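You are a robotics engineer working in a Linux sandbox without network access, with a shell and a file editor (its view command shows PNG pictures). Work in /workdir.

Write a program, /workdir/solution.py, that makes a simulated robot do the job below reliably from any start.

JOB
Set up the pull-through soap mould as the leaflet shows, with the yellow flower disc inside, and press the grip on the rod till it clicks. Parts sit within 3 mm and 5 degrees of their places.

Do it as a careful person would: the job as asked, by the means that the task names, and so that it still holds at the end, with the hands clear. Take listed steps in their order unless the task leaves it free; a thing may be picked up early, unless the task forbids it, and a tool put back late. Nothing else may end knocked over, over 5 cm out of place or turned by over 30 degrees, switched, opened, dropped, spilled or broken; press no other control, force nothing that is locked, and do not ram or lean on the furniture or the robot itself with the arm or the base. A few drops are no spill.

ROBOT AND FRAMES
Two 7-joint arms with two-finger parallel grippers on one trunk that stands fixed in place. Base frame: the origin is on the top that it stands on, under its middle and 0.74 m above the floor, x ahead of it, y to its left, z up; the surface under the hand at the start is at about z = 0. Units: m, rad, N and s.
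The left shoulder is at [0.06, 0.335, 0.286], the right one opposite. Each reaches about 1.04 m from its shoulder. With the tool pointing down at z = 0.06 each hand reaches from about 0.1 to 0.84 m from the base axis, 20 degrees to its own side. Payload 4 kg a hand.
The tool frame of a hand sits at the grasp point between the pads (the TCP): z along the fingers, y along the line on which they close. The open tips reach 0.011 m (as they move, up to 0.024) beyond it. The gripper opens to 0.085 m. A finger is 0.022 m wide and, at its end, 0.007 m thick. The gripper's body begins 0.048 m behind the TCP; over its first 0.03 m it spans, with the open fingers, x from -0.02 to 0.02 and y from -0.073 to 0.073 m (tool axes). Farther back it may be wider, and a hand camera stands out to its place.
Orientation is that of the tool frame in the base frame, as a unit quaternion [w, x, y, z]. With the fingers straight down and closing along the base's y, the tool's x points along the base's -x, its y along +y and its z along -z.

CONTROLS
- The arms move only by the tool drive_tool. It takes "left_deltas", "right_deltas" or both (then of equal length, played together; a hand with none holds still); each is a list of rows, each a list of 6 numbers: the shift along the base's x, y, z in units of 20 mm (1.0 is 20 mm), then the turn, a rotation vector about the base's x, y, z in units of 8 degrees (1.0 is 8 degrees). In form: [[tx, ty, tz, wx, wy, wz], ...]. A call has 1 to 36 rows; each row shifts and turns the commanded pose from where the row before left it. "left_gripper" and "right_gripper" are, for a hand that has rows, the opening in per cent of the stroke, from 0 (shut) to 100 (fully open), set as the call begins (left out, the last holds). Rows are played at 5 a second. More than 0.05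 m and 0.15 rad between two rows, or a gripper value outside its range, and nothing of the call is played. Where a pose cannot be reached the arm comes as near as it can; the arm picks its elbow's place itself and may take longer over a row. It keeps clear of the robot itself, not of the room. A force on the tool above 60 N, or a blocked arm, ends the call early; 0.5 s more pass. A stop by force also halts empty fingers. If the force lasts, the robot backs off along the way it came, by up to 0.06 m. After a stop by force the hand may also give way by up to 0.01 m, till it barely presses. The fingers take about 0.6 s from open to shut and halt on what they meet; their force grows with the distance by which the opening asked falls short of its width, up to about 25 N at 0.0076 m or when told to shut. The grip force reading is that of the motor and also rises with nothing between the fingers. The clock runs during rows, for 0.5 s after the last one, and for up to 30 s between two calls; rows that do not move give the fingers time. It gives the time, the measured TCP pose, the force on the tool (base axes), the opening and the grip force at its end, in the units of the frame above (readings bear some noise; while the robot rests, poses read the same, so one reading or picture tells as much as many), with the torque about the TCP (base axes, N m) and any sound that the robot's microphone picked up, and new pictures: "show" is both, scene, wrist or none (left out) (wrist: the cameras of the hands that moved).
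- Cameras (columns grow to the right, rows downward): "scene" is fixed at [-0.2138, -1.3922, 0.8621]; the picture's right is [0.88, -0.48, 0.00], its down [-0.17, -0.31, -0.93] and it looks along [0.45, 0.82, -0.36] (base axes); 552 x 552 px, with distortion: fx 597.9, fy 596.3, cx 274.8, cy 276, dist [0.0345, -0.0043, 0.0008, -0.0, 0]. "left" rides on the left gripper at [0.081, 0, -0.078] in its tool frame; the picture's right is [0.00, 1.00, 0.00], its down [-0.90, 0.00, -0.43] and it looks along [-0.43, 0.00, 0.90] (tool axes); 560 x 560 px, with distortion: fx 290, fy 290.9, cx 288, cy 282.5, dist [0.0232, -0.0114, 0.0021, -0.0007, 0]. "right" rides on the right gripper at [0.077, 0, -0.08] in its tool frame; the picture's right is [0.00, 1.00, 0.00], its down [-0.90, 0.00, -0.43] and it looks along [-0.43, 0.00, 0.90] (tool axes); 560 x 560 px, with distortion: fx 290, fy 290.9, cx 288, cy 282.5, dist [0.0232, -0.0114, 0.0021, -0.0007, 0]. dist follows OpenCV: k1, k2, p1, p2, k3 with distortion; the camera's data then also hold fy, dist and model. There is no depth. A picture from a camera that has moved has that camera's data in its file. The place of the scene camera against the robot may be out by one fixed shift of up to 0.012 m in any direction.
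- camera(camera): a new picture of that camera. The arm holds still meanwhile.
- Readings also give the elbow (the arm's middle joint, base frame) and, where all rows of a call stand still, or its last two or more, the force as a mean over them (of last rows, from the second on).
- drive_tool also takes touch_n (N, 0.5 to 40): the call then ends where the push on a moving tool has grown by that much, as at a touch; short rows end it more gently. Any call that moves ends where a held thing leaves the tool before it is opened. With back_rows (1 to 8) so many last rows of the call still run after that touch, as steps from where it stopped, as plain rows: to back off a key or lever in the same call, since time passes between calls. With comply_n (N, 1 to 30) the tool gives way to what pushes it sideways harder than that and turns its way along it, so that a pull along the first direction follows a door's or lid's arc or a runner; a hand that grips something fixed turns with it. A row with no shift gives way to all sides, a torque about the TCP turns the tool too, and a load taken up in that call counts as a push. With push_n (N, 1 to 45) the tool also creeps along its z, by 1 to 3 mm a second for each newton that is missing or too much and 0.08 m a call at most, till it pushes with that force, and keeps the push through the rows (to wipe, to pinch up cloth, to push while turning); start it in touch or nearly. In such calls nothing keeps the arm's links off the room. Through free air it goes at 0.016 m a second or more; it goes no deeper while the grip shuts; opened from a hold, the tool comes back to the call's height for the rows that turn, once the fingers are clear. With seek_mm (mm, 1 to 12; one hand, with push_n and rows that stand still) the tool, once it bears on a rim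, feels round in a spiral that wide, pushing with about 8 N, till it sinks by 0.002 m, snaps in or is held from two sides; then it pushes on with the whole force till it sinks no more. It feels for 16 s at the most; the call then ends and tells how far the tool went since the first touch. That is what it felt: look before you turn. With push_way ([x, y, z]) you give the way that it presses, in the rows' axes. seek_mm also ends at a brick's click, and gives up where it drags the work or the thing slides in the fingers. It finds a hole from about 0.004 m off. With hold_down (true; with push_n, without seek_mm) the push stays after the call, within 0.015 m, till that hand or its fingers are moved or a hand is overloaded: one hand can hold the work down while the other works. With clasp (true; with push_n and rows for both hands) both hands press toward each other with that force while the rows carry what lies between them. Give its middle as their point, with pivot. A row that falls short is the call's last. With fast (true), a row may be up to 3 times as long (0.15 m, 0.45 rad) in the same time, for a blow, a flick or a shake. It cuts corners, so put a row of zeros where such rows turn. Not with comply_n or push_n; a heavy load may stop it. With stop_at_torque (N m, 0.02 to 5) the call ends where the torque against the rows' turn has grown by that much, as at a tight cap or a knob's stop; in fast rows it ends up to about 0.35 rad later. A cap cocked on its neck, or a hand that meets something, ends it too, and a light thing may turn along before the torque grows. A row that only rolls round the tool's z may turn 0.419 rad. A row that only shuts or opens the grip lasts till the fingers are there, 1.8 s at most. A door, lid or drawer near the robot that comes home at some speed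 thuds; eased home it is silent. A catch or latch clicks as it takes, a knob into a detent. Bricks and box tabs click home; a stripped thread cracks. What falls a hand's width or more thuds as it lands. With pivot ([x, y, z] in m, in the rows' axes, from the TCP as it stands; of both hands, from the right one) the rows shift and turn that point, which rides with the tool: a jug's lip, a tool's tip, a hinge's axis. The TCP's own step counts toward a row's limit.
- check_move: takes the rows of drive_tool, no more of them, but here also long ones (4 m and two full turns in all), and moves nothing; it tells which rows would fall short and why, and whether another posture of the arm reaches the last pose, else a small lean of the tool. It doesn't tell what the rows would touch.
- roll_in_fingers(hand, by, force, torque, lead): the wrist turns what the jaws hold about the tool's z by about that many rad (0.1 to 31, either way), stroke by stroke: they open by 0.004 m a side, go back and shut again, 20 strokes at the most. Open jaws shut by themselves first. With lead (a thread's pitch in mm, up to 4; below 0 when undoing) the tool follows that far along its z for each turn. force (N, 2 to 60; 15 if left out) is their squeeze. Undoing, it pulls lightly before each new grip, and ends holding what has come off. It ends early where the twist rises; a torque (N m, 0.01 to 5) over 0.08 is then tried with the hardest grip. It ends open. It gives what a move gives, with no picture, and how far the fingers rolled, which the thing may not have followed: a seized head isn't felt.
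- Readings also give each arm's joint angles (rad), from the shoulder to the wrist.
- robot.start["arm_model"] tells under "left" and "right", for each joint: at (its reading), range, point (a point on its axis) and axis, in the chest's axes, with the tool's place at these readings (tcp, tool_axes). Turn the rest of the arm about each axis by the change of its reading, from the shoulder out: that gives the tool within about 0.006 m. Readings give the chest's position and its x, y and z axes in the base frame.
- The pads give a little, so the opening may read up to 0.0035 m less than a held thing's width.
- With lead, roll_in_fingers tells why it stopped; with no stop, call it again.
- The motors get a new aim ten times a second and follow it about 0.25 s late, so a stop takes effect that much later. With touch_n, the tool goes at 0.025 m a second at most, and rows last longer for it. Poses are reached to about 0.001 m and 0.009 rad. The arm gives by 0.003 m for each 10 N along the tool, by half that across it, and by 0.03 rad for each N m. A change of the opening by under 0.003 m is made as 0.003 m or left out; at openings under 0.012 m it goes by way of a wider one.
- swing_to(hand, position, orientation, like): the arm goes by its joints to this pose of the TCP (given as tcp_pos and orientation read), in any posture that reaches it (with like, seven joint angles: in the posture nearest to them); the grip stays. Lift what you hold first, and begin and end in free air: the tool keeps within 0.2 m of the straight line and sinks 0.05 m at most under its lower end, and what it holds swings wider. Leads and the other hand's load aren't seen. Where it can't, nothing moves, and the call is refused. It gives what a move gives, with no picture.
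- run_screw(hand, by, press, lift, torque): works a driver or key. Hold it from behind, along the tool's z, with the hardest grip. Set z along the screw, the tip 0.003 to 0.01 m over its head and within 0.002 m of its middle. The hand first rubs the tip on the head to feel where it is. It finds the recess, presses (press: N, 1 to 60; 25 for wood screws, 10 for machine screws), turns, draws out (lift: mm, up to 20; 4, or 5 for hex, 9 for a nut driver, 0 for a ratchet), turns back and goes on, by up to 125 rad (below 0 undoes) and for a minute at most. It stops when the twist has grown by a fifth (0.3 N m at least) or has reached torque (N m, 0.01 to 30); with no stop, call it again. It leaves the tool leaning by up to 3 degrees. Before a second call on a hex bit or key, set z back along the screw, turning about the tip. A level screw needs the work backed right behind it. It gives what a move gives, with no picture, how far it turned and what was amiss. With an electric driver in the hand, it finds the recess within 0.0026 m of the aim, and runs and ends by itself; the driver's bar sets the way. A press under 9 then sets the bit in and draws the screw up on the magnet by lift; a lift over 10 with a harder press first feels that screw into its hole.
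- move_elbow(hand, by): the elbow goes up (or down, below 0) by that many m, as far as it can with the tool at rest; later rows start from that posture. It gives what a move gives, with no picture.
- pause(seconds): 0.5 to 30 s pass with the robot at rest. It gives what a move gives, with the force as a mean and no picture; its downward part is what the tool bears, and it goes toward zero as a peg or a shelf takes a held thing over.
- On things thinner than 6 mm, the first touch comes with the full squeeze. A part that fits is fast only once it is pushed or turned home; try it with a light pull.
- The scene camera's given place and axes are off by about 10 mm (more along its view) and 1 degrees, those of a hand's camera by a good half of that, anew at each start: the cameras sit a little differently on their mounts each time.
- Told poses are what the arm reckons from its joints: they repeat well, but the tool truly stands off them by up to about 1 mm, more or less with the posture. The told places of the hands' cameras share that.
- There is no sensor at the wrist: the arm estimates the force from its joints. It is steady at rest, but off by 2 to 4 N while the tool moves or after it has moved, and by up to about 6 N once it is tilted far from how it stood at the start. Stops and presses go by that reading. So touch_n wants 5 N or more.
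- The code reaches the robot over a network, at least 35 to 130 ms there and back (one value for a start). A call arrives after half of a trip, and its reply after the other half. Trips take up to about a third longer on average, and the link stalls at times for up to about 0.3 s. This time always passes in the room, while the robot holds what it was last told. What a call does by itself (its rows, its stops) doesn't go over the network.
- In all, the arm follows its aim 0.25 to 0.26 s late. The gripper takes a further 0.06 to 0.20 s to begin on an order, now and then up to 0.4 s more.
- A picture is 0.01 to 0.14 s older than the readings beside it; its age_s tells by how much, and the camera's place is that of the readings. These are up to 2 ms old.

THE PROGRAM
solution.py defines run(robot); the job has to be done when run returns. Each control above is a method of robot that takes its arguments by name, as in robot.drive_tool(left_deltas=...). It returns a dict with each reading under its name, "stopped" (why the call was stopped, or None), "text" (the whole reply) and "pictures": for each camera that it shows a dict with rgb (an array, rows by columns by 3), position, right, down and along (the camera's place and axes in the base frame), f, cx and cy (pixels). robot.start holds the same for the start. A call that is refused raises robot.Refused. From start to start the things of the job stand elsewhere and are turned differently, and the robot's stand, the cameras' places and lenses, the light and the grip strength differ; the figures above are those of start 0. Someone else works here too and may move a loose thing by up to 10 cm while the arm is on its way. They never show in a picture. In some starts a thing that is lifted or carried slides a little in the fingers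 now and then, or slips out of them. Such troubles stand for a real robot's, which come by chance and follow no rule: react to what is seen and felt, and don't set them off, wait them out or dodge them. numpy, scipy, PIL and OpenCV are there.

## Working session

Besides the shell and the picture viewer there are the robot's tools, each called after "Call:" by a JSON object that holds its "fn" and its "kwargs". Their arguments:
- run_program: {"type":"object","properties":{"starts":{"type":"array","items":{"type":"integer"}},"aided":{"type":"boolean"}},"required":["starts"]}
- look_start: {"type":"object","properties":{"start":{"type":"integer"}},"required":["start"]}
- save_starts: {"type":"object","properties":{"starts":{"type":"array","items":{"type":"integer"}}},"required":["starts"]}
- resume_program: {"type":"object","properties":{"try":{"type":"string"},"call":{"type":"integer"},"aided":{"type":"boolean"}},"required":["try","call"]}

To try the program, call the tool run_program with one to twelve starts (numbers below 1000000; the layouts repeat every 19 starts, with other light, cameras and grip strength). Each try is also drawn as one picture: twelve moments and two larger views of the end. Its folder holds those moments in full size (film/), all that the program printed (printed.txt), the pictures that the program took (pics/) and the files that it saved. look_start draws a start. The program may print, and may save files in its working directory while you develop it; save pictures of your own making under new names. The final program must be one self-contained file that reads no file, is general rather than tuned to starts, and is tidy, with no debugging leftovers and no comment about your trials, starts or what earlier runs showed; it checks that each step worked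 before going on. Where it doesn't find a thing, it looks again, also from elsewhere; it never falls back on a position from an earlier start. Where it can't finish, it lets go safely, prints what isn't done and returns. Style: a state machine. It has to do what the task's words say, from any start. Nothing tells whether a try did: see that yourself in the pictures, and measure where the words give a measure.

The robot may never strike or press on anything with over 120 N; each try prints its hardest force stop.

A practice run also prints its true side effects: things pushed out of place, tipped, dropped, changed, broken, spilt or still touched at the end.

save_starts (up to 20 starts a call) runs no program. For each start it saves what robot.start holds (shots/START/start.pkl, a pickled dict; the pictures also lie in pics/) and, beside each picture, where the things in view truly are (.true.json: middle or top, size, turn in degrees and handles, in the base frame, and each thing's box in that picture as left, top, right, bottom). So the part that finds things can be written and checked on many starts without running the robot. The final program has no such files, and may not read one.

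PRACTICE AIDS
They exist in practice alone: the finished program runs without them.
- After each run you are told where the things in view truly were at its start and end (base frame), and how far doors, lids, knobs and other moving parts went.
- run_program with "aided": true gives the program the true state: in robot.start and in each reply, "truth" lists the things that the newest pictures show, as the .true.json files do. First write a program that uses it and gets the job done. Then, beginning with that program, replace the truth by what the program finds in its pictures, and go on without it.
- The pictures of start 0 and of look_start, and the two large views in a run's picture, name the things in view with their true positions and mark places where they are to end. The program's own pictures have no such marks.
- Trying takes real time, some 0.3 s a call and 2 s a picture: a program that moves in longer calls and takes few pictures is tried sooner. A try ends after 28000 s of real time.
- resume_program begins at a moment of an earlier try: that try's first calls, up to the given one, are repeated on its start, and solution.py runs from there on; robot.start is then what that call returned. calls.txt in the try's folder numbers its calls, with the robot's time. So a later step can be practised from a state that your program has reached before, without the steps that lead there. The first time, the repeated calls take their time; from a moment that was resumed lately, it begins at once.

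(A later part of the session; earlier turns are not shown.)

```bash
cd /workdir && ls && wc -l src/*.py && cat drops.txt && cat dev_drop.py && diff solution.py dev_drop.py && echo same
```

```text
__pycache__
build.py
colours.pkl
colours2.pkl
core.py
dbg.py
dev2.py
dev_drop.py
dev_probe.py
dev_resume.py
dev_stub.py
devlib.py
drops.txt
dv.py
ed.py
kin.py
mock.py
mont.py
pics
refs.pkl
resume.txt
runs
shots
show_truth.py
solution.py
spy.py
src
src_019
src_024
start0
t1.py
t10.py
t11.py
t12.py
t13.py
t14.py
t15.py
t16.py
t17.py
t18.py
t19.py
t2.py
t20.py
t21.py
t22.py
t23.py
t24.py
t25.py
t26.py
t3.py
t4.py
t5.py
t6.py
t7.py
t8.py
t9.py
tri.py
v
  224 src/a_base.py
  120 src/b_shapes.py
  282 src/c_fit.py
  133 src/d_find.py
  224 src/e_plan.py
  176 src/f_hand.py
  227 src/g_cell.py
  558 src/h_job.py
 1944 total
63:rod,grip 66:pipe,spout 68:cap,rod,grip 71:rod,pipe,collar 73:disc,spout,grip
import sys; sys.path.insert(0,'/workdir')
from dbg import *
import os
@quiet
def run(robot):
    robot=Spy(robot); hook(robot,dump=True); job=Job(robot)
    start=os.getcwd().split('start')[-1]
    plan=dict(l.split(':') for l in open('/workdir/drops.txt').read().split())
    todo=plan.get(start,'').split(',')
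    carry=Job.carry
    def dropping(self):
        if self.name in todo:
            todo.remove(self.name); h=self.hand; b=h.load; h.load=None
            h.rows([[0.3,0.3,0.1,0,0,0]]*3,**{h.side+'_gripper':100.}); raise Missing(b.name,'was dropped for practice')
        return carry(self)
    dropping.__name__='carry'; Job.carry=dropping
    job.run()
same
```

```bash
cd /workdir && cat src/a_base.py src/b_shapes.py
```

```text
import collections
import contextlib
import copy
import itertools

import cv2
import numpy as np
from scipy.optimize import minimize
from scipy.spatial.transform import Rotation

MM = 0.001
UP = np.array([0.0, 0.0, 1.0])
SIDES = ("left", "right")


# ----------------------------------------------------------------------------
# Poses (4 x 4 matrices in the base frame)
# ----------------------------------------------------------------------------

def unit(v):
    return v / np.maximum(np.linalg.norm(v, axis=-1, keepdims=True), 1e-12)


def norm(v):
    return float(np.linalg.norm(v))


def rotation(vector):
    return cv2.Rodrigues(np.asarray(vector, float))[0]


def rotation_vector(matrix):
    return Rotation.from_matrix(matrix).as_rotvec()


def about(axis, degrees):
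    return rotation(np.eye(3)["xyz".index(axis)] * np.radians(degrees))


def pose(position=(0, 0, 0), axes=None):
    t = np.eye(4)
    t[:3, 3] = position
    if axes is not None:
        t[:3, :3] = axes
    return t


def inverse(t):
    return pose(-t[:3, :3].T @ t[:3, 3], t[:3, :3].T)


def apply(t, points):
    return np.asarray(points) @ t[:3, :3].T + t[:3, 3]


def shifted(t, by):
    return pose(t[:3, 3] + by, t[:3, :3])


def swing(a, b):
    """The shortest rotation that takes direction a to direction b."""
    axis = np.cross(a, b)
    if norm(axis) < 1e-9:
        return np.eye(3) if a @ b > 0 else rotation(np.pi * unit(np.cross(a, a[[1, 2, 0]] + [0.1, 0.2, 0.4])))
    return rotation(unit(axis) * np.arctan2(norm(axis), a @ b))


def angle(a, b):
    return float(np.degrees(np.arctan2(norm(np.cross(a, b)), a @ b)))


def heading(degrees):
    return np.array([np.cos(np.radians(degrees)), np.sin(np.radians(degrees)), 0.0])


def bearing(v):
    return float(np.degrees(np.arctan2(v[1], v[0])))


def leaning(azimuth, lean):
    """Tool axes with the camera toward azimuth and the hand leaning that way."""
    return about("z", azimuth) @ about("y", lean) @ np.diag([1.0, -1.0, -1.0])


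# ----------------------------------------------------------------------------
# The robot's shape and kinematics
# ----------------------------------------------------------------------------

STROKE = 0.085
CAMERA_PLACE = np.array([0.077, 0.0, -0.08])
CAMERA_VIEW = np.array([-0.431, 0.0, 0.902])


def fingertip(opening):
    """How far the fingertips reach beyond the TCP at this opening."""
    return np.sqrt(0.0575 ** 2 - (opening / 2 - 0.0057) ** 2) - 0.033


def hand_boxes(opening):
    """The hand as boxes (pose in the tool frame, half sizes); the two pads come first."""
    def box(centre, half):
        return pose(centre), np.array(half)

    def bar(a, b, width, thickness):
        a, b = np.array(a), np.array(b)
        return pose((a + b) / 2, swing(UP, unit(b - a))), np.array([width, thickness, norm(b - a) / 2])

    w, tip = opening / 2, fingertip(opening)
    knuckle = np.arctan2(-0.0061, 0.0315) + 0.8 * (1 - opening / STROKE)
    y, z = 0.0306 + 0.032 * np.cos(knuckle), -0.0835 + 0.032 * np.sin(knuckle)
    boxes = [box((0, s * (w + 0.00375), tip - 0.019), (0.011, 0.00375, 0.019)) for s in (1, -1)]
    for s in (1, -1):
        boxes += [box((0, s * (w + 0.0105), tip - 0.032), (0.009, 0.0035, 0.017)),
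                  box((0, s * (w + 0.0165), tip - 0.048), (0.0135, 0.0145, 0.009)),
                  bar((0, s * 0.0132, -0.0775), (0, s * (w + 0.0075), tip - 0.041), 0.0195, 0.006),
                  bar((0, s * y, z - 0.005), (0, s * (w + 0.0255), tip - 0.047), 0.012, 0.0065),
                  bar((0, s * 0.0306, -0.0835), (0, s * y, z), 0.012, 0.007)]
    return boxes + [box((0, 0, -0.059), (0.014, 0.022, 0.011)),
                    box((0, 0, -0.083), (0.016, 0.04, 0.015)),
                    box((0, 0, -0.121), (0.0375, 0.0375, 0.024)),
                    box((-0.041, 0, -0.1), (0.011, 0.018, 0.017)),
                    (pose((0.075, 0, -0.094), about("y", -25.5)), np.array([0.014, 0.02, 0.014])),
                    bar((0.08, 0, -0.095), (0.035, 0, -0.12), 0.006, 0.006),
                    box((0.05, 0, -0.153), (0.022, 0.046, 0.014))]


def box_points(frame, half, pitch):
    """Points on the surface of a box."""
    steps = [np.linspace(-h, h, int(np.ceil(2 * h / pitch)) + 1) for h in half]
    grid = np.array(list(itertools.product(*steps)))
    return apply(frame, grid[(np.abs(grid) >= half - 1e-9).any(axis=1)])


class Kinematics:
    """Forward and inverse kinematics of one arm, for many postures at a time."""

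    def __init__(self, start, side):
        model = start["arm_model"][side]
        chest = pose(start["chest position"], np.array(start["chest axes"]).T)
        self.rest = np.array(model["at"])
        self.limits = np.array(model["range"])
        self.points = apply(chest, model["point"])
        self.axes = unit(np.array(model["axis"]) @ chest[:3, :3].T)
        self.tool = chest @ pose(model["tcp"], Rotation.from_matrix(np.array(model["tool_axes"]).T).as_matrix())
        self.skew = np.array([np.cross(np.eye(3), a) for a in self.axes])
        tool, points, axes = (a[0] for a in self.forward(np.zeros((1, 7))))
        self.shoulder = np.r_[points[0, :2], points[1, 2]]
        self.lengths = np.diff([points[1, 2], points[3, 2], points[5, 2], tool[2, 3]])
        self.signs = np.sign(np.r_[axes[::2, 2], axes[1::2, 1]])[[0, 4, 1, 5, 2, 6, 3]]
        self.zero_axes = tool[:3, :3]

    def forward(self, q):
        """Tool poses, and a point and the axis of each joint."""
        d = (q - self.rest)[:, :, None, None]
        turns = np.eye(3) + np.sin(d) * self.skew + (1 - np.cos(d)) * (self.skew @ self.skew)
        r, t = np.broadcast_to(np.eye(3), (len(q), 3, 3)), np.zeros((len(q), 3))
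        points, axes = np.empty((len(q), 7, 3)), np.empty((len(q), 7, 3))
        for i in range(7):
            points[:, i], axes[:, i] = r @ self.points[i] + t, r @ self.axes[i]
            r = r @ turns[:, i]
            t = points[:, i] - r @ self.points[i]
        tool = np.tile(np.eye(4), (len(q), 1, 1))
        tool[:, :3, :3], tool[:, :3, 3] = r @ self.tool[:3, :3], r @ self.tool[:3, 3] + t
        return tool, points, axes

    def follow(self, q, goals, rounds=4):
        """Postures at the goals by the least joint motion, as the arm itself moves."""
        for _ in range(rounds):
            tool, points, axes = self.forward(q)
            turn = Rotation.from_matrix(goals[:, :3, :3] @ tool[:, :3, :3].transpose(0, 2, 1)).as_rotvec()
            error = np.hstack([goals[:, :3, 3] - tool[:, :3, 3], turn])
            jt = np.concatenate([np.cross(axes, tool[:, None, :3, 3] - points), axes], axis=2)
            q = q + (jt @ np.linalg.solve(jt.transpose(0, 2, 1) @ jt + 1e-5 * np.eye(6), error[..., None]))[..., 0]
        return q, np.abs(error).max(axis=1) < 0.002

    def slack(self, q):
        """The least distance of any joint from the ends of its range."""
        return np.minimum(q - self.limits[:, 0], self.limits[:, 1] - q).min(axis=-1)

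    def solve(self, goals, swivels=(0, -15, 15, -30, 30, -50, 50)):
        """Postures for tool poses, taking shoulder and wrist as ball joints.

        Gives the postures that lie within the joints' ranges, the index of the
        goal of each, and by how many degrees its elbow is swung from the top.
        """
        upper, fore, hand = self.lengths
        index, swivel = (a.ravel() for a in np.meshgrid(np.arange(len(goals)), swivels, indexing="ij"))
        reach = goals[index, :3, 3] - hand * goals[index, :3, 2] - self.shoulder
        span = np.linalg.norm(reach, axis=1, keepdims=True)
        along = reach / span
        top = unit(UP - along * along[:, 2:])
        out = top * np.cos(np.radians(swivel))[:, None] + np.cross(along, top) * np.sin(np.radians(swivel))[:, None]
        foot = (upper ** 2 - fore ** 2 + span ** 2) / (2 * span)
        elbow = foot * along + np.sqrt(np.maximum(upper ** 2 - foot ** 2, 0)) * out
        z = unit(elbow)
        y = unit(np.cross(out, along))
        arm = np.stack([np.cross(y, z), y, z], axis=2)
        z = unit(reach - elbow)
        forearm = np.stack([np.cross(y, z), y, z], axis=2)
        bend = np.arccos(np.clip(np.sum(arm[:, :, 2] * z, axis=1), -1, 1))
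        wrist = forearm.transpose(0, 2, 1) @ goals[index, :3, :3] @ self.zero_axes.T

        def ball(m, s):
            return np.stack([np.arctan2(s * m[:, 1, 2], s * m[:, 0, 2]), s * np.arccos(np.clip(m[:, 2, 2], -1, 1)),
                             np.arctan2(s * m[:, 2, 1], -s * m[:, 2, 0])], axis=1)

        q = np.vstack([np.hstack([ball(arm, a), bend[:, None], ball(wrist, b)])
                       for a in (1, -1) for b in (1, -1)]) * self.signs
        good = (self.slack(q) > 0.05) & np.tile(span[:, 0] < upper + fore - 0.01, 4)
        return q[good], np.tile(index, 4)[good], np.tile(swivel, 4)[good]

    def links(self, q):
        """Tool poses, and the arm from the shoulder to the flange as balls (centres, radii)."""
        tool, p, a = self.forward(q)
        flange = tool[:, :3, 3] - 0.17 * tool[:, :3, 2]

        def chain(u, v, n):
            return [u + (v - u) * k / n for k in range(1, n)]

        balls = (chain(p[:, 1], p[:, 3], 8) + [p[:, 3] + 0.03 * a[:, 3], p[:, 3] - 0.03 * a[:, 3]]
                 + chain(p[:, 3], p[:, 5], 7) + [p[:, 5] + 0.025 * a[:, 5], p[:, 5] - 0.025 * a[:, 5]]
                 + chain(p[:, 5], flange, 4) + [flange])
        radii = np.array([0.058] * 7 + [0.058] * 2 + [0.052] * 6 + [0.047] * 2 + [0.052, 0.048, 0.044, 0.044])
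        return tool, np.stack(balls, axis=1), radii


# ----------------------------------------------------------------------------
# The things' shapes and colours
# ----------------------------------------------------------------------------

def box_entry(origin, rays, half):
    """The multiple of each ray at which it enters a box about zero; infinite where it misses."""
    a, b = (-half - origin) / (rays + 1e-12), (half - origin) / (rays + 1e-12)
    enter, leave = np.minimum(a, b).max(axis=-1), np.maximum(a, b).min(axis=-1)
    return np.where((enter < leave) & (enter > 0), enter, np.inf)


class Shape:
    """A solid turned about z from outlines of (radius, height), and a plate between two corners; all in mm."""

    def __init__(self, *outlines, plate=None):
        rings = [np.array(o, float) * MM for o in outlines] or [np.zeros((0, 2))]
        self.a = np.vstack(rings)
        self.b = np.vstack([np.roll(r, -1, axis=0) for r in rings])
        self.plate = None if plate is None else np.array(plate) * MM
        self.skin = self.surface(0.015, 12)
        self.height, self.radius = self.skin[:, 2].max(), np.hypot(*self.skin[:, :2].T).max()

    def surface(self, pitch, spokes, inset=0.0):
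        """Points on the outer walls and the plate, so many m inside them."""
        ring = np.array([heading(a) for a in np.arange(spokes) * 360 / spokes])
        points = [ring * (r - min(inset, r)) + z * UP for a, b in zip(self.a, self.b) if b[1] > a[1]
                  for r, z in np.linspace(a, b, int((b[1] - a[1]) / pitch) + 2)]
        if self.plate is not None:
            half = np.ptp(self.plate, axis=0) / 2
            points.append(box_points(pose(self.plate.mean(axis=0)), np.maximum(half - inset, 0), max(pitch, half.max() / 6)))
        return np.vstack(points)

    def hit(self, origin, rays):
        """The least multiple of each ray from the origin that meets the solid."""
        (r0, z0), (r1, z1) = self.a.T, self.b.T
        dr, dz = r1 - r0, z1 - z0
        flat = np.abs(dz) < 1e-9
        slope = dr / np.where(flat, 1, dz)
        at_origin = r0 + slope * (origin[2] - z0)
        d = rays[:, :, None]
        a = d[:, 0] ** 2 + d[:, 1] ** 2 - (slope * d[:, 2]) ** 2
        b = origin[0] * d[:, 0] + origin[1] * d[:, 1] - at_origin * slope * d[:, 2]
        c = origin[0] ** 2 + origin[1] ** 2 - at_origin ** 2
        with np.errstate(invalid="ignore", divide="ignore"):
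            root = np.sqrt(b * b - a * c)
            t = np.where(flat, (z0 - origin[2]) / d[:, 2], np.stack([(-b - root) / a, (-b + root) / a]))
            share = np.where(flat, (np.hypot(origin[0] + t * d[:, 0], origin[1] + t * d[:, 1]) - r0) / dr,
                             (origin[2] + t * d[:, 2] - z0) / dz)
        first = np.where((share >= 0) & (share <= 1) & (t > 0), t, np.inf).min(axis=(0, 2), initial=np.inf)
        if self.plate is not None:
            first = np.minimum(first, box_entry(origin - self.plate.mean(axis=0), rays, np.ptp(self.plate, axis=0) / 2))
        return first

    def edges(self, eye, pitch):
        """Points and tangents of the creases and contours that an eye at this place sees."""
        points, tangents = [], []

        def line(u, v):
            n = int(norm(v - u) / pitch)
            points.append(u + (v - u) * ((np.arange(n) + 0.5) / max(n, 1))[:, None])
            tangents.append(np.tile(unit(v - u), (n, 1)))

        for (r, z), (r1, z1) in zip(self.a, self.b):
            if r > 0:
                t = np.linspace(0, 2 * np.pi, max(8, int(2 * np.pi * r / pitch)), endpoint=False)
                points.append(np.stack([r * np.cos(t), r * np.sin(t), np.full(len(t), z)], axis=1))
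                tangents.append(np.stack([-np.sin(t), np.cos(t), 0 * t], axis=1))
            if z1 > z:
                cosine = (r + (r1 - r) / (z1 - z) * (eye[2] - z)) / max(np.hypot(*eye[:2]), 1e-9)
                for side in (-1, 1) if abs(cosine) < 1 else ():
                    out = heading(bearing(eye) + side * np.degrees(np.arccos(cosine)))
                    line(r * out + z * UP, r1 * out + z1 * UP)
        if self.plate is not None:
            for u, v in itertools.combinations(np.array(list(itertools.product(*self.plate.T))), 2):
                if (u == v).sum() == 2:
                    line(u, v)
        points, tangents = np.vstack(points), np.vstack(tangents)
        distance = np.linalg.norm(points - eye, axis=1)
        seen = self.hit(eye, (points - eye) / distance[:, None]) > distance - 0.3 * MM
        return points[seen], tangents[seen]


DISC = Shape([(3.4, 0), (7.5, 0), (7.5, 17), (3.4, 17)], [(19.2, 0), (21.5, 0), (21.5, 3), (19.2, 3)])
SHAPES = {
    "foot": Shape([(0, 24), (42.3, 25), (42.3, 37), (30.6, 37), (29.5, 25), (0, 25)],
                  plate=[(-55, -55, 3), (55, 55, 25)]),
    "cap": Shape([(0, 0), (28.4, 0), (28.5, 28), (26.6, 28), (25.5, 7), (8.6, 7), (8.6, 3.5), (0, 3.5)]),
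    "rod": Shape([(0, 0), (7.8, 0), (8, 4), (3, 4), (3, 183.7), (1.7, 186), (0, 186)]),
    "disc": DISC,
    "pipe": Shape([(22.5, 0), (24.9, 0), (24.9, 120), (22.5, 120)]),
    "collar": Shape([(26, 0), (28.7, 0), (28.7, 17), (11.7, 17), (10.4, 12), (26, 12)]),
    "spout": Shape([(7.5, 0), (9.6, 0), (10, 14), (15, 14), (15, 16.5), (13.2, 16.5), (28, 37.6), (28, 47),
                    (26, 47), (26, 38), (7.5, 16.5)]),
    "grip": Shape([(4.5, 0), (8, 0), (11, 12), (11, 21), (8, 25), (0, 25), (0, 15), (3.2, 15), (3.2, 2)]),
    "star": DISC,
    "wheel": DISC,
    "board": Shape(plate=[(-130, -290, 8.6), (130, 290, 9)]),
    "leaflet": Shape(plate=[(0, -210, 0), (0.4, 210, 325)]),
}
BOARD_TOP = 0.009
LEAFLET_SLOPE = 35.5
SHINY = ("rod",)

# Each colour is a stretch in (log red/green, log blue/green), with its width and its range of log brightness.
COLOURS = {
    "foot": ((0.36, -0.23), (0.65, -0.6), 0.05, (3, 6)),
    "cap": ((0.62, -0.1), (1.3, -0.3), 0.1, (2, 6)),
    "rod": ((-0.01, 0.0), (-0.07, -0.04), 0.04, (4.1, 6)),
    "disc": ((0.14, -0.65), (0.27, -1.9), 0.09, (3, 6)),
    "pipe": ((0.0, -0.05), (0.06, -0.14), 0.04, (3.4, 6)),
    "collar": ((-0.01, 0.01), (-0.06, -0.02), 0.03, (2, 4.65)),
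    "spout": ((-0.5, -0.1), (-1.3, -0.1), 0.09, (2, 6)),
    "grip": ((0.22, -0.16), (0.28, -0.27), 0.03, (3, 4.55)),
    "star": ((-0.28, 0.2), (-0.9, 0.6), 0.09, (3, 6)),
    "wheel": ((0.08, 0.25), (0.4, 0.8), 0.09, (3, 6)),
    "board": ((-0.235, -0.1), (-0.205, -0.1), 0.04, (3.5, 6)),
    "leaflet": ((0.0, -0.04), (0.04, -0.08), 0.04, (4.5, 6)),
}
```

Call:
{"fn": "run_program", "kwargs": {"starts": [58,63,66,68,70,71,72,73,75], "aided": true}}

```text
start 58: the program ran to its end; ended at 1149 s after 675 calls; force stops 1, the hardest at 64 N; side effects: none; picture: runs/028_start58/film.png
truly, at the start (base frame, m): column mould foot middle [0.17, -0.073, 0.027], turned 91.0 degrees; mould end cap middle [0.357, 0.212, 0.023], turned 165.0 degrees; pull rod middle [0.38, -0.039, 0.032], turned 1.0 degrees; flower pattern disc middle [0.282, 0.321, 0.018], turned 2.0 degrees; mould pipe middle [0.382, 0.419, 0.069], turned 94.0 degrees; guide collar middle [0.21, 0.027, 0.018], turned -94.0 degrees; pouring spout middle [0.302, -0.175, 0.019], turned 50.0 degrees; rod grip middle [0.361, 0.118, 0.022], turned -176.0 degrees; leaflet middle [0.53, 0.135, 0.133], turned -90.0 degrees; column mould kit board middle [0.282, 0.137, 0.018], turned -89.0 degrees; star pattern disc middle [0.235, 0.239, 0.018], turned -89.0 degrees; leaflet middle [0.506, 0.135, 0.773], turned 90.0 degrees; leaflet middle [0.506, -0.293, 0.773], turned 90.0 degrees; wheel pattern disc middle [0.232, 0.383, 0.018], turned -89.0 degrees
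truly, at the end (base frame, m): column mould foot middle [0.206, -0.074, 0.028], turned 93.0 degrees; mould end cap middle [0.206, -0.075, 0.049], turned 172.0 degrees; pull rod middle [0.207, -0.074, 0.132], turned -131.0 degrees; mould pipe middle [0.207, -0.075, 0.103], turned 34.0 degrees; guide collar middle [0.207, -0.074, 0.159], turned 148.0 degrees; pouring spout middle [0.207, -0.074, 0.177], turned 63.0 degrees; rod grip middle [0.207, -0.074, 0.226], turned 159.0 degrees; wheel pattern disc middle [0.234, 0.382, 0.018], turned -87.0 degrees; star pattern disc middle [0.24, 0.238, 0.018], turned -87.0 degrees
level_foot (cap): the foot slipped out of the fingers
fetch (cap): the cap is not where it was
fetch (spout): there is no free way for the left arm
fetch (spout): there is no free way for the left arm
fetch (spout): there is no free way for the left arm
fetch (spout): there is no free way for the left arm
fetch (spout): the left arm stopped (left hand): the force on the tool passed its limit at 64 N (the readings are from after the stop); the commanded 
fetch (spout): the left arm stopped (left hand): the arm was blocked; the commanded pose is now the measured one
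fetch (spout): there is no free way for the left arm
fetch (spout): there is no free way for the left arm
The mould is set up.

start 63: the program ran to its end; ended at 1581 s after 527 calls; force stops 0; side effects: none; picture: runs/028_start63/film.png
truly, at the start (base frame, m): column mould foot middle [0.269, 0.071, 0.028], turned -90.0 degrees; mould end cap middle [0.401, 0.208, 0.023], turned -143.0 degrees; pull rod middle [0.424, -0.106, 0.032], turned 0.0 degrees; flower pattern disc middle [0.2, 0.282, 0.018], turned 12.0 degrees; mould pipe middle [0.371, 0.313, 0.069], turned 61.0 degrees; guide collar middle [0.224, -0.034, 0.018], turned 112.0 degrees; pouring spout middle [0.356, -0.158, 0.033], turned 7.0 degrees; rod grip middle [0.354, -0.017, 0.022], turned 89.0 degrees; star pattern disc middle [0.283, 0.174, 0.018], turned -90.0 degrees; column mould kit board middle [0.329, 0.071, 0.018], turned -90.0 degrees; wheel pattern disc middle [0.283, 0.318, 0.018], turned -90.0 degrees; leaflet middle [0.58, 0.085, 0.133], turned -90.0 degrees; leaflet middle [0.556, 0.085, 0.773], turned 90.0 degrees
truly, at the end (base frame, m): column mould foot middle [0.269, 0.071, 0.028], turned -90.0 degrees; mould end cap middle [0.269, 0.072, 0.049], turned 83.0 degrees; pull rod middle [0.19, 0.152, 0.037], turned -4.0 degrees; flower pattern disc middle [0.2, 0.282, 0.018], turned 12.0 degrees; mould pipe middle [0.371, 0.313, 0.069], turned 61.0 degrees; guide collar middle [0.224, -0.034, 0.018], turned 112.0 degrees; pouring spout middle [0.356, -0.158, 0.033], turned 7.0 degrees; rod grip middle [0.354, -0.017, 0.022], turned 89.0 degrees; wheel pattern disc middle [0.283, 0.318, 0.018], turned -90.0 degrees; star pattern disc middle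 [0.283, 0.174, 0.018], turned -90.0 degrees
carry (rod): the rod was dropped for practice
inspect (rod): the rod is not to be seen in the mould
inspect (rod): the rod is not to be seen in the mould
search (rod): the rod is nowhere to be seen
search (rod): the rod is nowhere to be seen
search (rod): the rod is nowhere to be seen
search (rod): the rod is nowhere to be seen
search (rod): the rod is nowhere to be seen
fetch (rod): the rod cannot be taken by either hand
search (rod): the rod is nowhere to be seen
Not done: the rod, disc, pipe, collar, spout, grip.

start 66: the program ran to its end; ended at 914 s after 433 calls; force stops 0; side effects: none; picture: runs/028_start66/film.png
truly, at the start (base frame, m): column mould foot middle [0.233, 0.085, 0.028], turned -177.0 degrees; mould end cap middle [0.41, 0.217, 0.023], turned 75.0 degrees; pull rod middle [0.421, -0.1, 0.032], turned 0.0 degrees; flower pattern disc middle [0.333, -0.063, 0.018], turned -31.0 degrees; mould pipe middle [0.364, 0.339, 0.069], turned -25.0 degrees; guide collar middle [0.202, -0.063, 0.018], turned -95.0 degrees; pouring spout middle [0.366, -0.201, 0.033], turned 85.0 degrees; rod grip middle [0.366, 0.057, 0.022], turned -55.0 degrees; wheel pattern disc middle [0.278, 0.324, 0.018], turned -90.0 degrees; star pattern disc middle [0.279, 0.181, 0.018], turned -90.0 degrees; leaflet middle [0.581, 0.067, 0.133], turned -91.0 degrees; column mould kit board middle [0.325, 0.078, 0.018], turned -90.0 degrees; leaflet middle [0.556, 0.085, 0.773], turned 90.0 degrees
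truly, at the end (base frame, m): column mould foot middle [0.233, 0.085, 0.028], turned -177.0 degrees; mould end cap middle [0.233, 0.085, 0.049], turned 49.0 degrees; pull rod middle [0.233, 0.086, 0.132], turned 138.0 degrees; mould pipe middle [0.233, 0.085, 0.103], turned 7.0 degrees; guide collar middle [0.234, 0.085, 0.159], turned -122.0 degrees; pouring spout middle [0.234, 0.085, 0.177], turned 154.0 degrees; rod grip middle [0.233, 0.086, 0.226], turned -22.0 degrees; wheel pattern disc middle [0.278, 0.324, 0.018], turned -90.0 degrees; star pattern disc middle [0.279, 0.181, 0.018], turned -90.0 degrees
carry (pipe): the pipe was dropped for practice
carry (spout): the spout was dropped for practice
The mould is set up.

start 68: the program ran to its end; ended at 1548 s after 518 calls; force stops 0; side effects: none; picture: runs/028_start68/film.png
truly, at the start (base frame, m): column mould foot middle [0.312, 0.065, 0.028], turned 72.0 degrees; mould end cap middle [0.394, 0.24, 0.023], turned 99.0 degrees; pull rod middle [0.424, -0.093, 0.032], turned 0.0 degrees; flower pattern disc middle [0.465, 0.353, 0.016], turned 150.0 degrees; mould pipe middle [0.358, 0.33, 0.069], turned 61.0 degrees; guide collar middle [0.259, -0.062, 0.018], turned 95.0 degrees; pouring spout middle [0.345, -0.156, 0.033], turned -113.0 degrees; rod grip middle [0.352, 0.171, 0.022], turned 134.0 degrees; star pattern disc middle [0.285, 0.188, 0.018], turned -90.0 degrees; column mould kit board middle [0.33, 0.085, 0.018], turned -90.0 degrees; leaflet middle [0.582, 0.063, 0.133], turned -92.0 degrees; wheel pattern disc middle [0.285, 0.332, 0.018], turned -90.0 degrees; leaflet middle [0.556, 0.085, 0.773], turned 90.0 degrees
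truly, at the end (base frame, m): column mould foot middle [0.312, 0.065, 0.028], turned 72.0 degrees; mould end cap middle [0.312, 0.065, 0.049], turned 49.0 degrees; pull rod middle [0.204, 0.041, 0.037], turned 123.0 degrees; flower pattern disc middle [0.465, 0.353, 0.016], turned 150.0 degrees; mould pipe middle [0.358, 0.33, 0.069], turned 61.0 degrees; guide collar middle [0.258, -0.062, 0.018], turned 95.0 degrees; pouring spout middle [0.311, -0.169, 0.028], turned -87.0 degrees; rod grip middle [0.352, 0.171, 0.022], turned 134.0 degrees; wheel pattern disc middle [0.285, 0.332, 0.018], turned -90.0 degrees; star pattern disc middle [0.285, 0.188, 0.018], turned -90.0 degrees
carry (cap): the cap was dropped for practice
carry (rod): the rod was dropped for practice
fetch (rod): the rod cannot be taken by either hand
search (rod): the rod is nowhere to be seen
search (rod): the rod is nowhere to be seen
search (rod): the rod is nowhere to be seen
search (rod): the rod is nowhere to be seen
inspect (rod): the rod is not to be seen in the mould
inspect (rod): the rod is not to be seen in the mould
search (rod): the rod is nowhere to be seen
Not done: the cap, rod, disc, pipe, collar, spout, grip.

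start 70: the program ran to its end; ended at 794 s after 387 calls; force stops 0; side effects: none; picture: runs/028_start70/film.png
truly, at the start (base frame, m): column mould foot middle [0.216, 0.118, 0.027], turned 1.0 degrees; mould end cap middle [0.371, 0.085, 0.023], turned 83.0 degrees; pull rod middle [0.429, -0.041, 0.032], turned 2.0 degrees; flower pattern disc middle [0.442, 0.411, 0.018], turned 162.0 degrees; mould pipe middle [0.359, 0.402, 0.069], turned -48.0 degrees; guide collar middle [0.26, 0.001, 0.018], turned -14.0 degrees; pouring spout middle [0.322, -0.149, 0.033], turned -41.0 degrees; rod grip middle [0.358, 0.161, 0.022], turned 31.0 degrees; wheel pattern disc middle [0.278, 0.38, 0.018], turned -88.0 degrees; star pattern disc middle [0.282, 0.236, 0.018], turned -88.0 degrees; leaflet middle [0.58, 0.135, 0.133], turned -90.0 degrees; column mould kit board middle [0.33, 0.134, 0.018], turned -88.0 degrees
truly, at the end (base frame, m): column mould foot middle [0.238, 0.12, 0.028], turned 3.0 degrees; mould end cap middle [0.239, 0.12, 0.049], turned 101.0 degrees; pull rod middle [0.239, 0.12, 0.132], turned 139.0 degrees; mould pipe middle [0.239, 0.12, 0.103], turned 1.0 degrees; guide collar middle [0.239, 0.121, 0.159], turned -25.0 degrees; pouring spout middle [0.239, 0.121, 0.177], turned -52.0 degrees; rod grip middle [0.239, 0.12, 0.226], turned 79.0 degrees; wheel pattern disc middle [0.278, 0.38, 0.018], turned -88.0 degrees; star pattern disc middle [0.282, 0.236, 0.018], turned -88.0 degrees
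The mould is set up.

start 71: the program ran to its end; ended at 939 s after 447 calls; force stops 0; side effects: none; picture: runs/028_start71/film.png
truly, at the start (base frame, m): column mould foot middle [0.323, 0.167, 0.028], turned 71.0 degrees; mould end cap middle [0.378, 0.314, 0.023], turned 135.0 degrees; pull rod middle [0.418, -0.006, 0.032], turned 0.0 degrees; flower pattern disc middle [0.234, 0.344, 0.018], turned -121.0 degrees; mould pipe middle [0.362, 0.44, 0.069], turned -128.0 degrees; guide collar middle [0.199, -0.003, 0.018], turned 7.0 degrees; pouring spout middle [0.273, -0.086, 0.033], turned -79.0 degrees; rod grip middle [0.432, 0.172, 0.022], turned 136.0 degrees; wheel pattern disc middle [0.275, 0.418, 0.018], turned -90.0 degrees; leaflet middle [0.58, 0.17, 0.133], turned -91.0 degrees; column mould kit board middle [0.322, 0.171, 0.018], turned -90.0 degrees; star pattern disc middle [0.276, 0.274, 0.018], turned -90.0 degrees
truly, at the end (base frame, m): column mould foot middle [0.323, 0.167, 0.028], turned 71.0 degrees; mould end cap middle [0.324, 0.167, 0.049], turned 101.0 degrees; pull rod middle [0.324, 0.168, 0.132], turned 117.0 degrees; mould pipe middle [0.324, 0.167, 0.103], turned 140.0 degrees; guide collar middle [0.324, 0.168, 0.159], turned -75.0 degrees; pouring spout middle [0.324, 0.169, 0.177], turned -83.0 degrees; rod grip middle [0.324, 0.168, 0.226], turned 101.0 degrees; wheel pattern disc middle [0.275, 0.418, 0.018], turned -90.0 degrees; star pattern disc middle [0.276, 0.274, 0.018], turned -90.0 degrees; column mould kit board middle [0.322, 0.171, 0.018], turned -90.0 degrees
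carry (rod): the rod was dropped for practice
carry (pipe): the pipe was dropped for practice
carry (collar): the collar was dropped for practice
The mould is set up.

start 72: the program ran to its end; ended at 853 s after 438 calls; force stops 0; side effects: none; picture: runs/028_start72/film.png
truly, at the start (base frame, m): column mould foot middle [0.212, 0.136, 0.028], turned -91.0 degrees; mould end cap middle [0.352, 0.267, 0.023], turned -71.0 degrees; pull rod middle [0.364, -0.044, 0.032], turned -1.0 degrees; flower pattern disc middle [0.139, 0.318, 0.016], turned -93.0 degrees; mould pipe middle [0.453, 0.474, 0.025], turned -41.0 degrees; guide collar middle [0.202, -0.02, 0.018], turned 169.0 degrees; pouring spout middle [0.243, -0.12, 0.033], turned 1.0 degrees; rod grip middle [0.315, 0.118, 0.022], turned 95.0 degrees; leaflet middle [0.535, 0.118, 0.133], turned -90.0 degrees; column mould kit board middle [0.272, 0.135, 0.018], turned -91.0 degrees; star pattern disc middle [0.229, 0.239, 0.018], turned -91.0 degrees; wheel pattern disc middle [0.231, 0.383, 0.018], turned -91.0 degrees; leaflet middle [0.506, 0.135, 0.773], turned 90.0 degrees
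truly, at the end (base frame, m): column mould foot middle [0.212, 0.135, 0.028], turned -91.0 degrees; mould end cap middle [0.212, 0.136, 0.049], turned -87.0 degrees; pull rod middle [0.212, 0.136, 0.132], turned 150.0 degrees; mould pipe middle [0.212, 0.136, 0.103], turned -176.0 degrees; guide collar middle [0.212, 0.136, 0.159], turned 78.0 degrees; pouring spout middle [0.212, 0.136, 0.177], turned 90.0 degrees; rod grip middle [0.212, 0.136, 0.226], turned -12.0 degrees; wheel pattern disc middle [0.231, 0.383, 0.018], turned -91.0 degrees; star pattern disc middle [0.229, 0.239, 0.018], turned -91.0 degrees
fetch (disc): there is no free way for the right arm
The mould is set up.

start 73: the program ran to its end; ended at 959 s after 445 calls; force stops 0; side effects: none; picture: runs/028_start73/film.png
truly, at the start (base frame, m): column mould foot middle [0.301, 0.151, 0.028], turned -20.0 degrees; mould end cap middle [0.403, 0.298, 0.023], turned 96.0 degrees; pull rod middle [0.387, -0.019, 0.032], turned -4.0 degrees; flower pattern disc middle [0.191, 0.297, 0.018], turned 104.0 degrees; mould pipe middle [0.348, 0.418, 0.069], turned -19.0 degrees; guide collar middle [0.256, 0.043, 0.018], turned -94.0 degrees; pouring spout middle [0.197, -0.067, 0.033], turned -152.0 degrees; rod grip middle [0.413, 0.185, 0.022], turned -48.0 degrees; leaflet middle [0.573, 0.159, 0.133], turned -89.0 degrees; wheel pattern disc middle [0.276, 0.414, 0.018], turned -94.0 degrees; column mould kit board middle [0.305, 0.165, 0.018], turned -94.0 degrees; star pattern disc middle [0.266, 0.271, 0.018], turned -94.0 degrees; leaflet middle [0.556, 0.185, 0.773], turned 90.0 degrees
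truly, at the end (base frame, m): column mould foot middle [0.3, 0.151, 0.028], turned -20.0 degrees; mould end cap middle [0.301, 0.15, 0.049], turned 61.0 degrees; pull rod middle [0.3, 0.151, 0.132], turned 130.0 degrees; mould pipe middle [0.3, 0.15, 0.103], turned -21.0 degrees; guide collar middle [0.3, 0.151, 0.159], turned -114.0 degrees; pouring spout middle [0.299, 0.151, 0.177], turned -143.0 degrees; rod grip middle [0.3, 0.151, 0.226], turned -8.0 degrees; wheel pattern disc middle [0.276, 0.414, 0.018], turned -94.0 degrees; star pattern disc middle [0.266, 0.271, 0.018], turned -94.0 degrees; column mould kit board middle [0.305, 0.165, 0.018], turned -94.0 degrees
carry (disc): the disc was dropped for practice
carry (spout): the spout was dropped for practice
carry (grip): the grip was dropped for practice
The mould is set up.

start 75: the program ran to its end; ended at 1878 s after 725 calls; force stops 0; side effects: none; picture: runs/028_start75/film.png
truly, at the start (base frame, m): column mould foot middle [0.208, 0.189, 0.026], turned -89.0 degrees; mould end cap middle [0.411, 0.256, 0.023], turned -140.0 degrees; pull rod middle [0.424, 0.007, 0.032], turned 0.0 degrees; flower pattern disc middle [0.276, 0.071, 0.018], turned -16.0 degrees; mould pipe middle [0.366, 0.471, 0.069], turned 38.0 degrees; guide collar middle [0.276, -0.101, 0.018], turned -131.0 degrees; pouring spout middle [0.37, -0.042, 0.033], turned -81.0 degrees; rod grip middle [0.364, 0.148, 0.022], turned 171.0 degrees; wheel pattern disc middle [0.285, 0.432, 0.018], turned -90.0 degrees; leaflet middle [0.578, 0.174, 0.133], turned -89.0 degrees; column mould kit board middle [0.33, 0.185, 0.018], turned -90.0 degrees; star pattern disc middle [0.285, 0.288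, 0.018], turned -90.0 degrees
truly, at the end (base frame, m): column mould foot middle [0.238, 0.19, 0.028], turned -89.0 degrees; mould end cap middle [0.238, 0.191, 0.05], turned -124.0 degrees; mould pipe middle [0.239, 0.198, 0.109], turned 68.0 degrees; guide collar middle [0.276, -0.101, 0.018], turned -131.0 degrees; pouring spout middle [0.37, -0.042, 0.033], turned -81.0 degrees; rod grip middle [0.364, 0.148, 0.022], turned 170.0 degrees; wheel pattern disc middle [0.285, 0.432, 0.018], turned -90.0 degrees; star pattern disc middle [0.285, 0.288, 0.018], turned -90.0 degrees; column mould kit board middle [0.33, 0.185, 0.018], turned -90.0 degrees
inspect (pipe): the pipe does not sit in its place
inspect (pipe): the pipe is not to be seen in the mould
inspect (disc): the disc is not to be seen in the mould
inspect (disc): the disc is not to be seen in the mould
search (disc): the disc is nowhere to be seen
search (disc): the disc is nowhere to be seen
search (disc): the disc is nowhere to be seen
search (disc): the disc is nowhere to be seen
search (disc): the disc is nowhere to be seen
search (disc): the disc is nowhere to be seen
Not done: the rod, disc, pipe, collar, spout, grip.
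```

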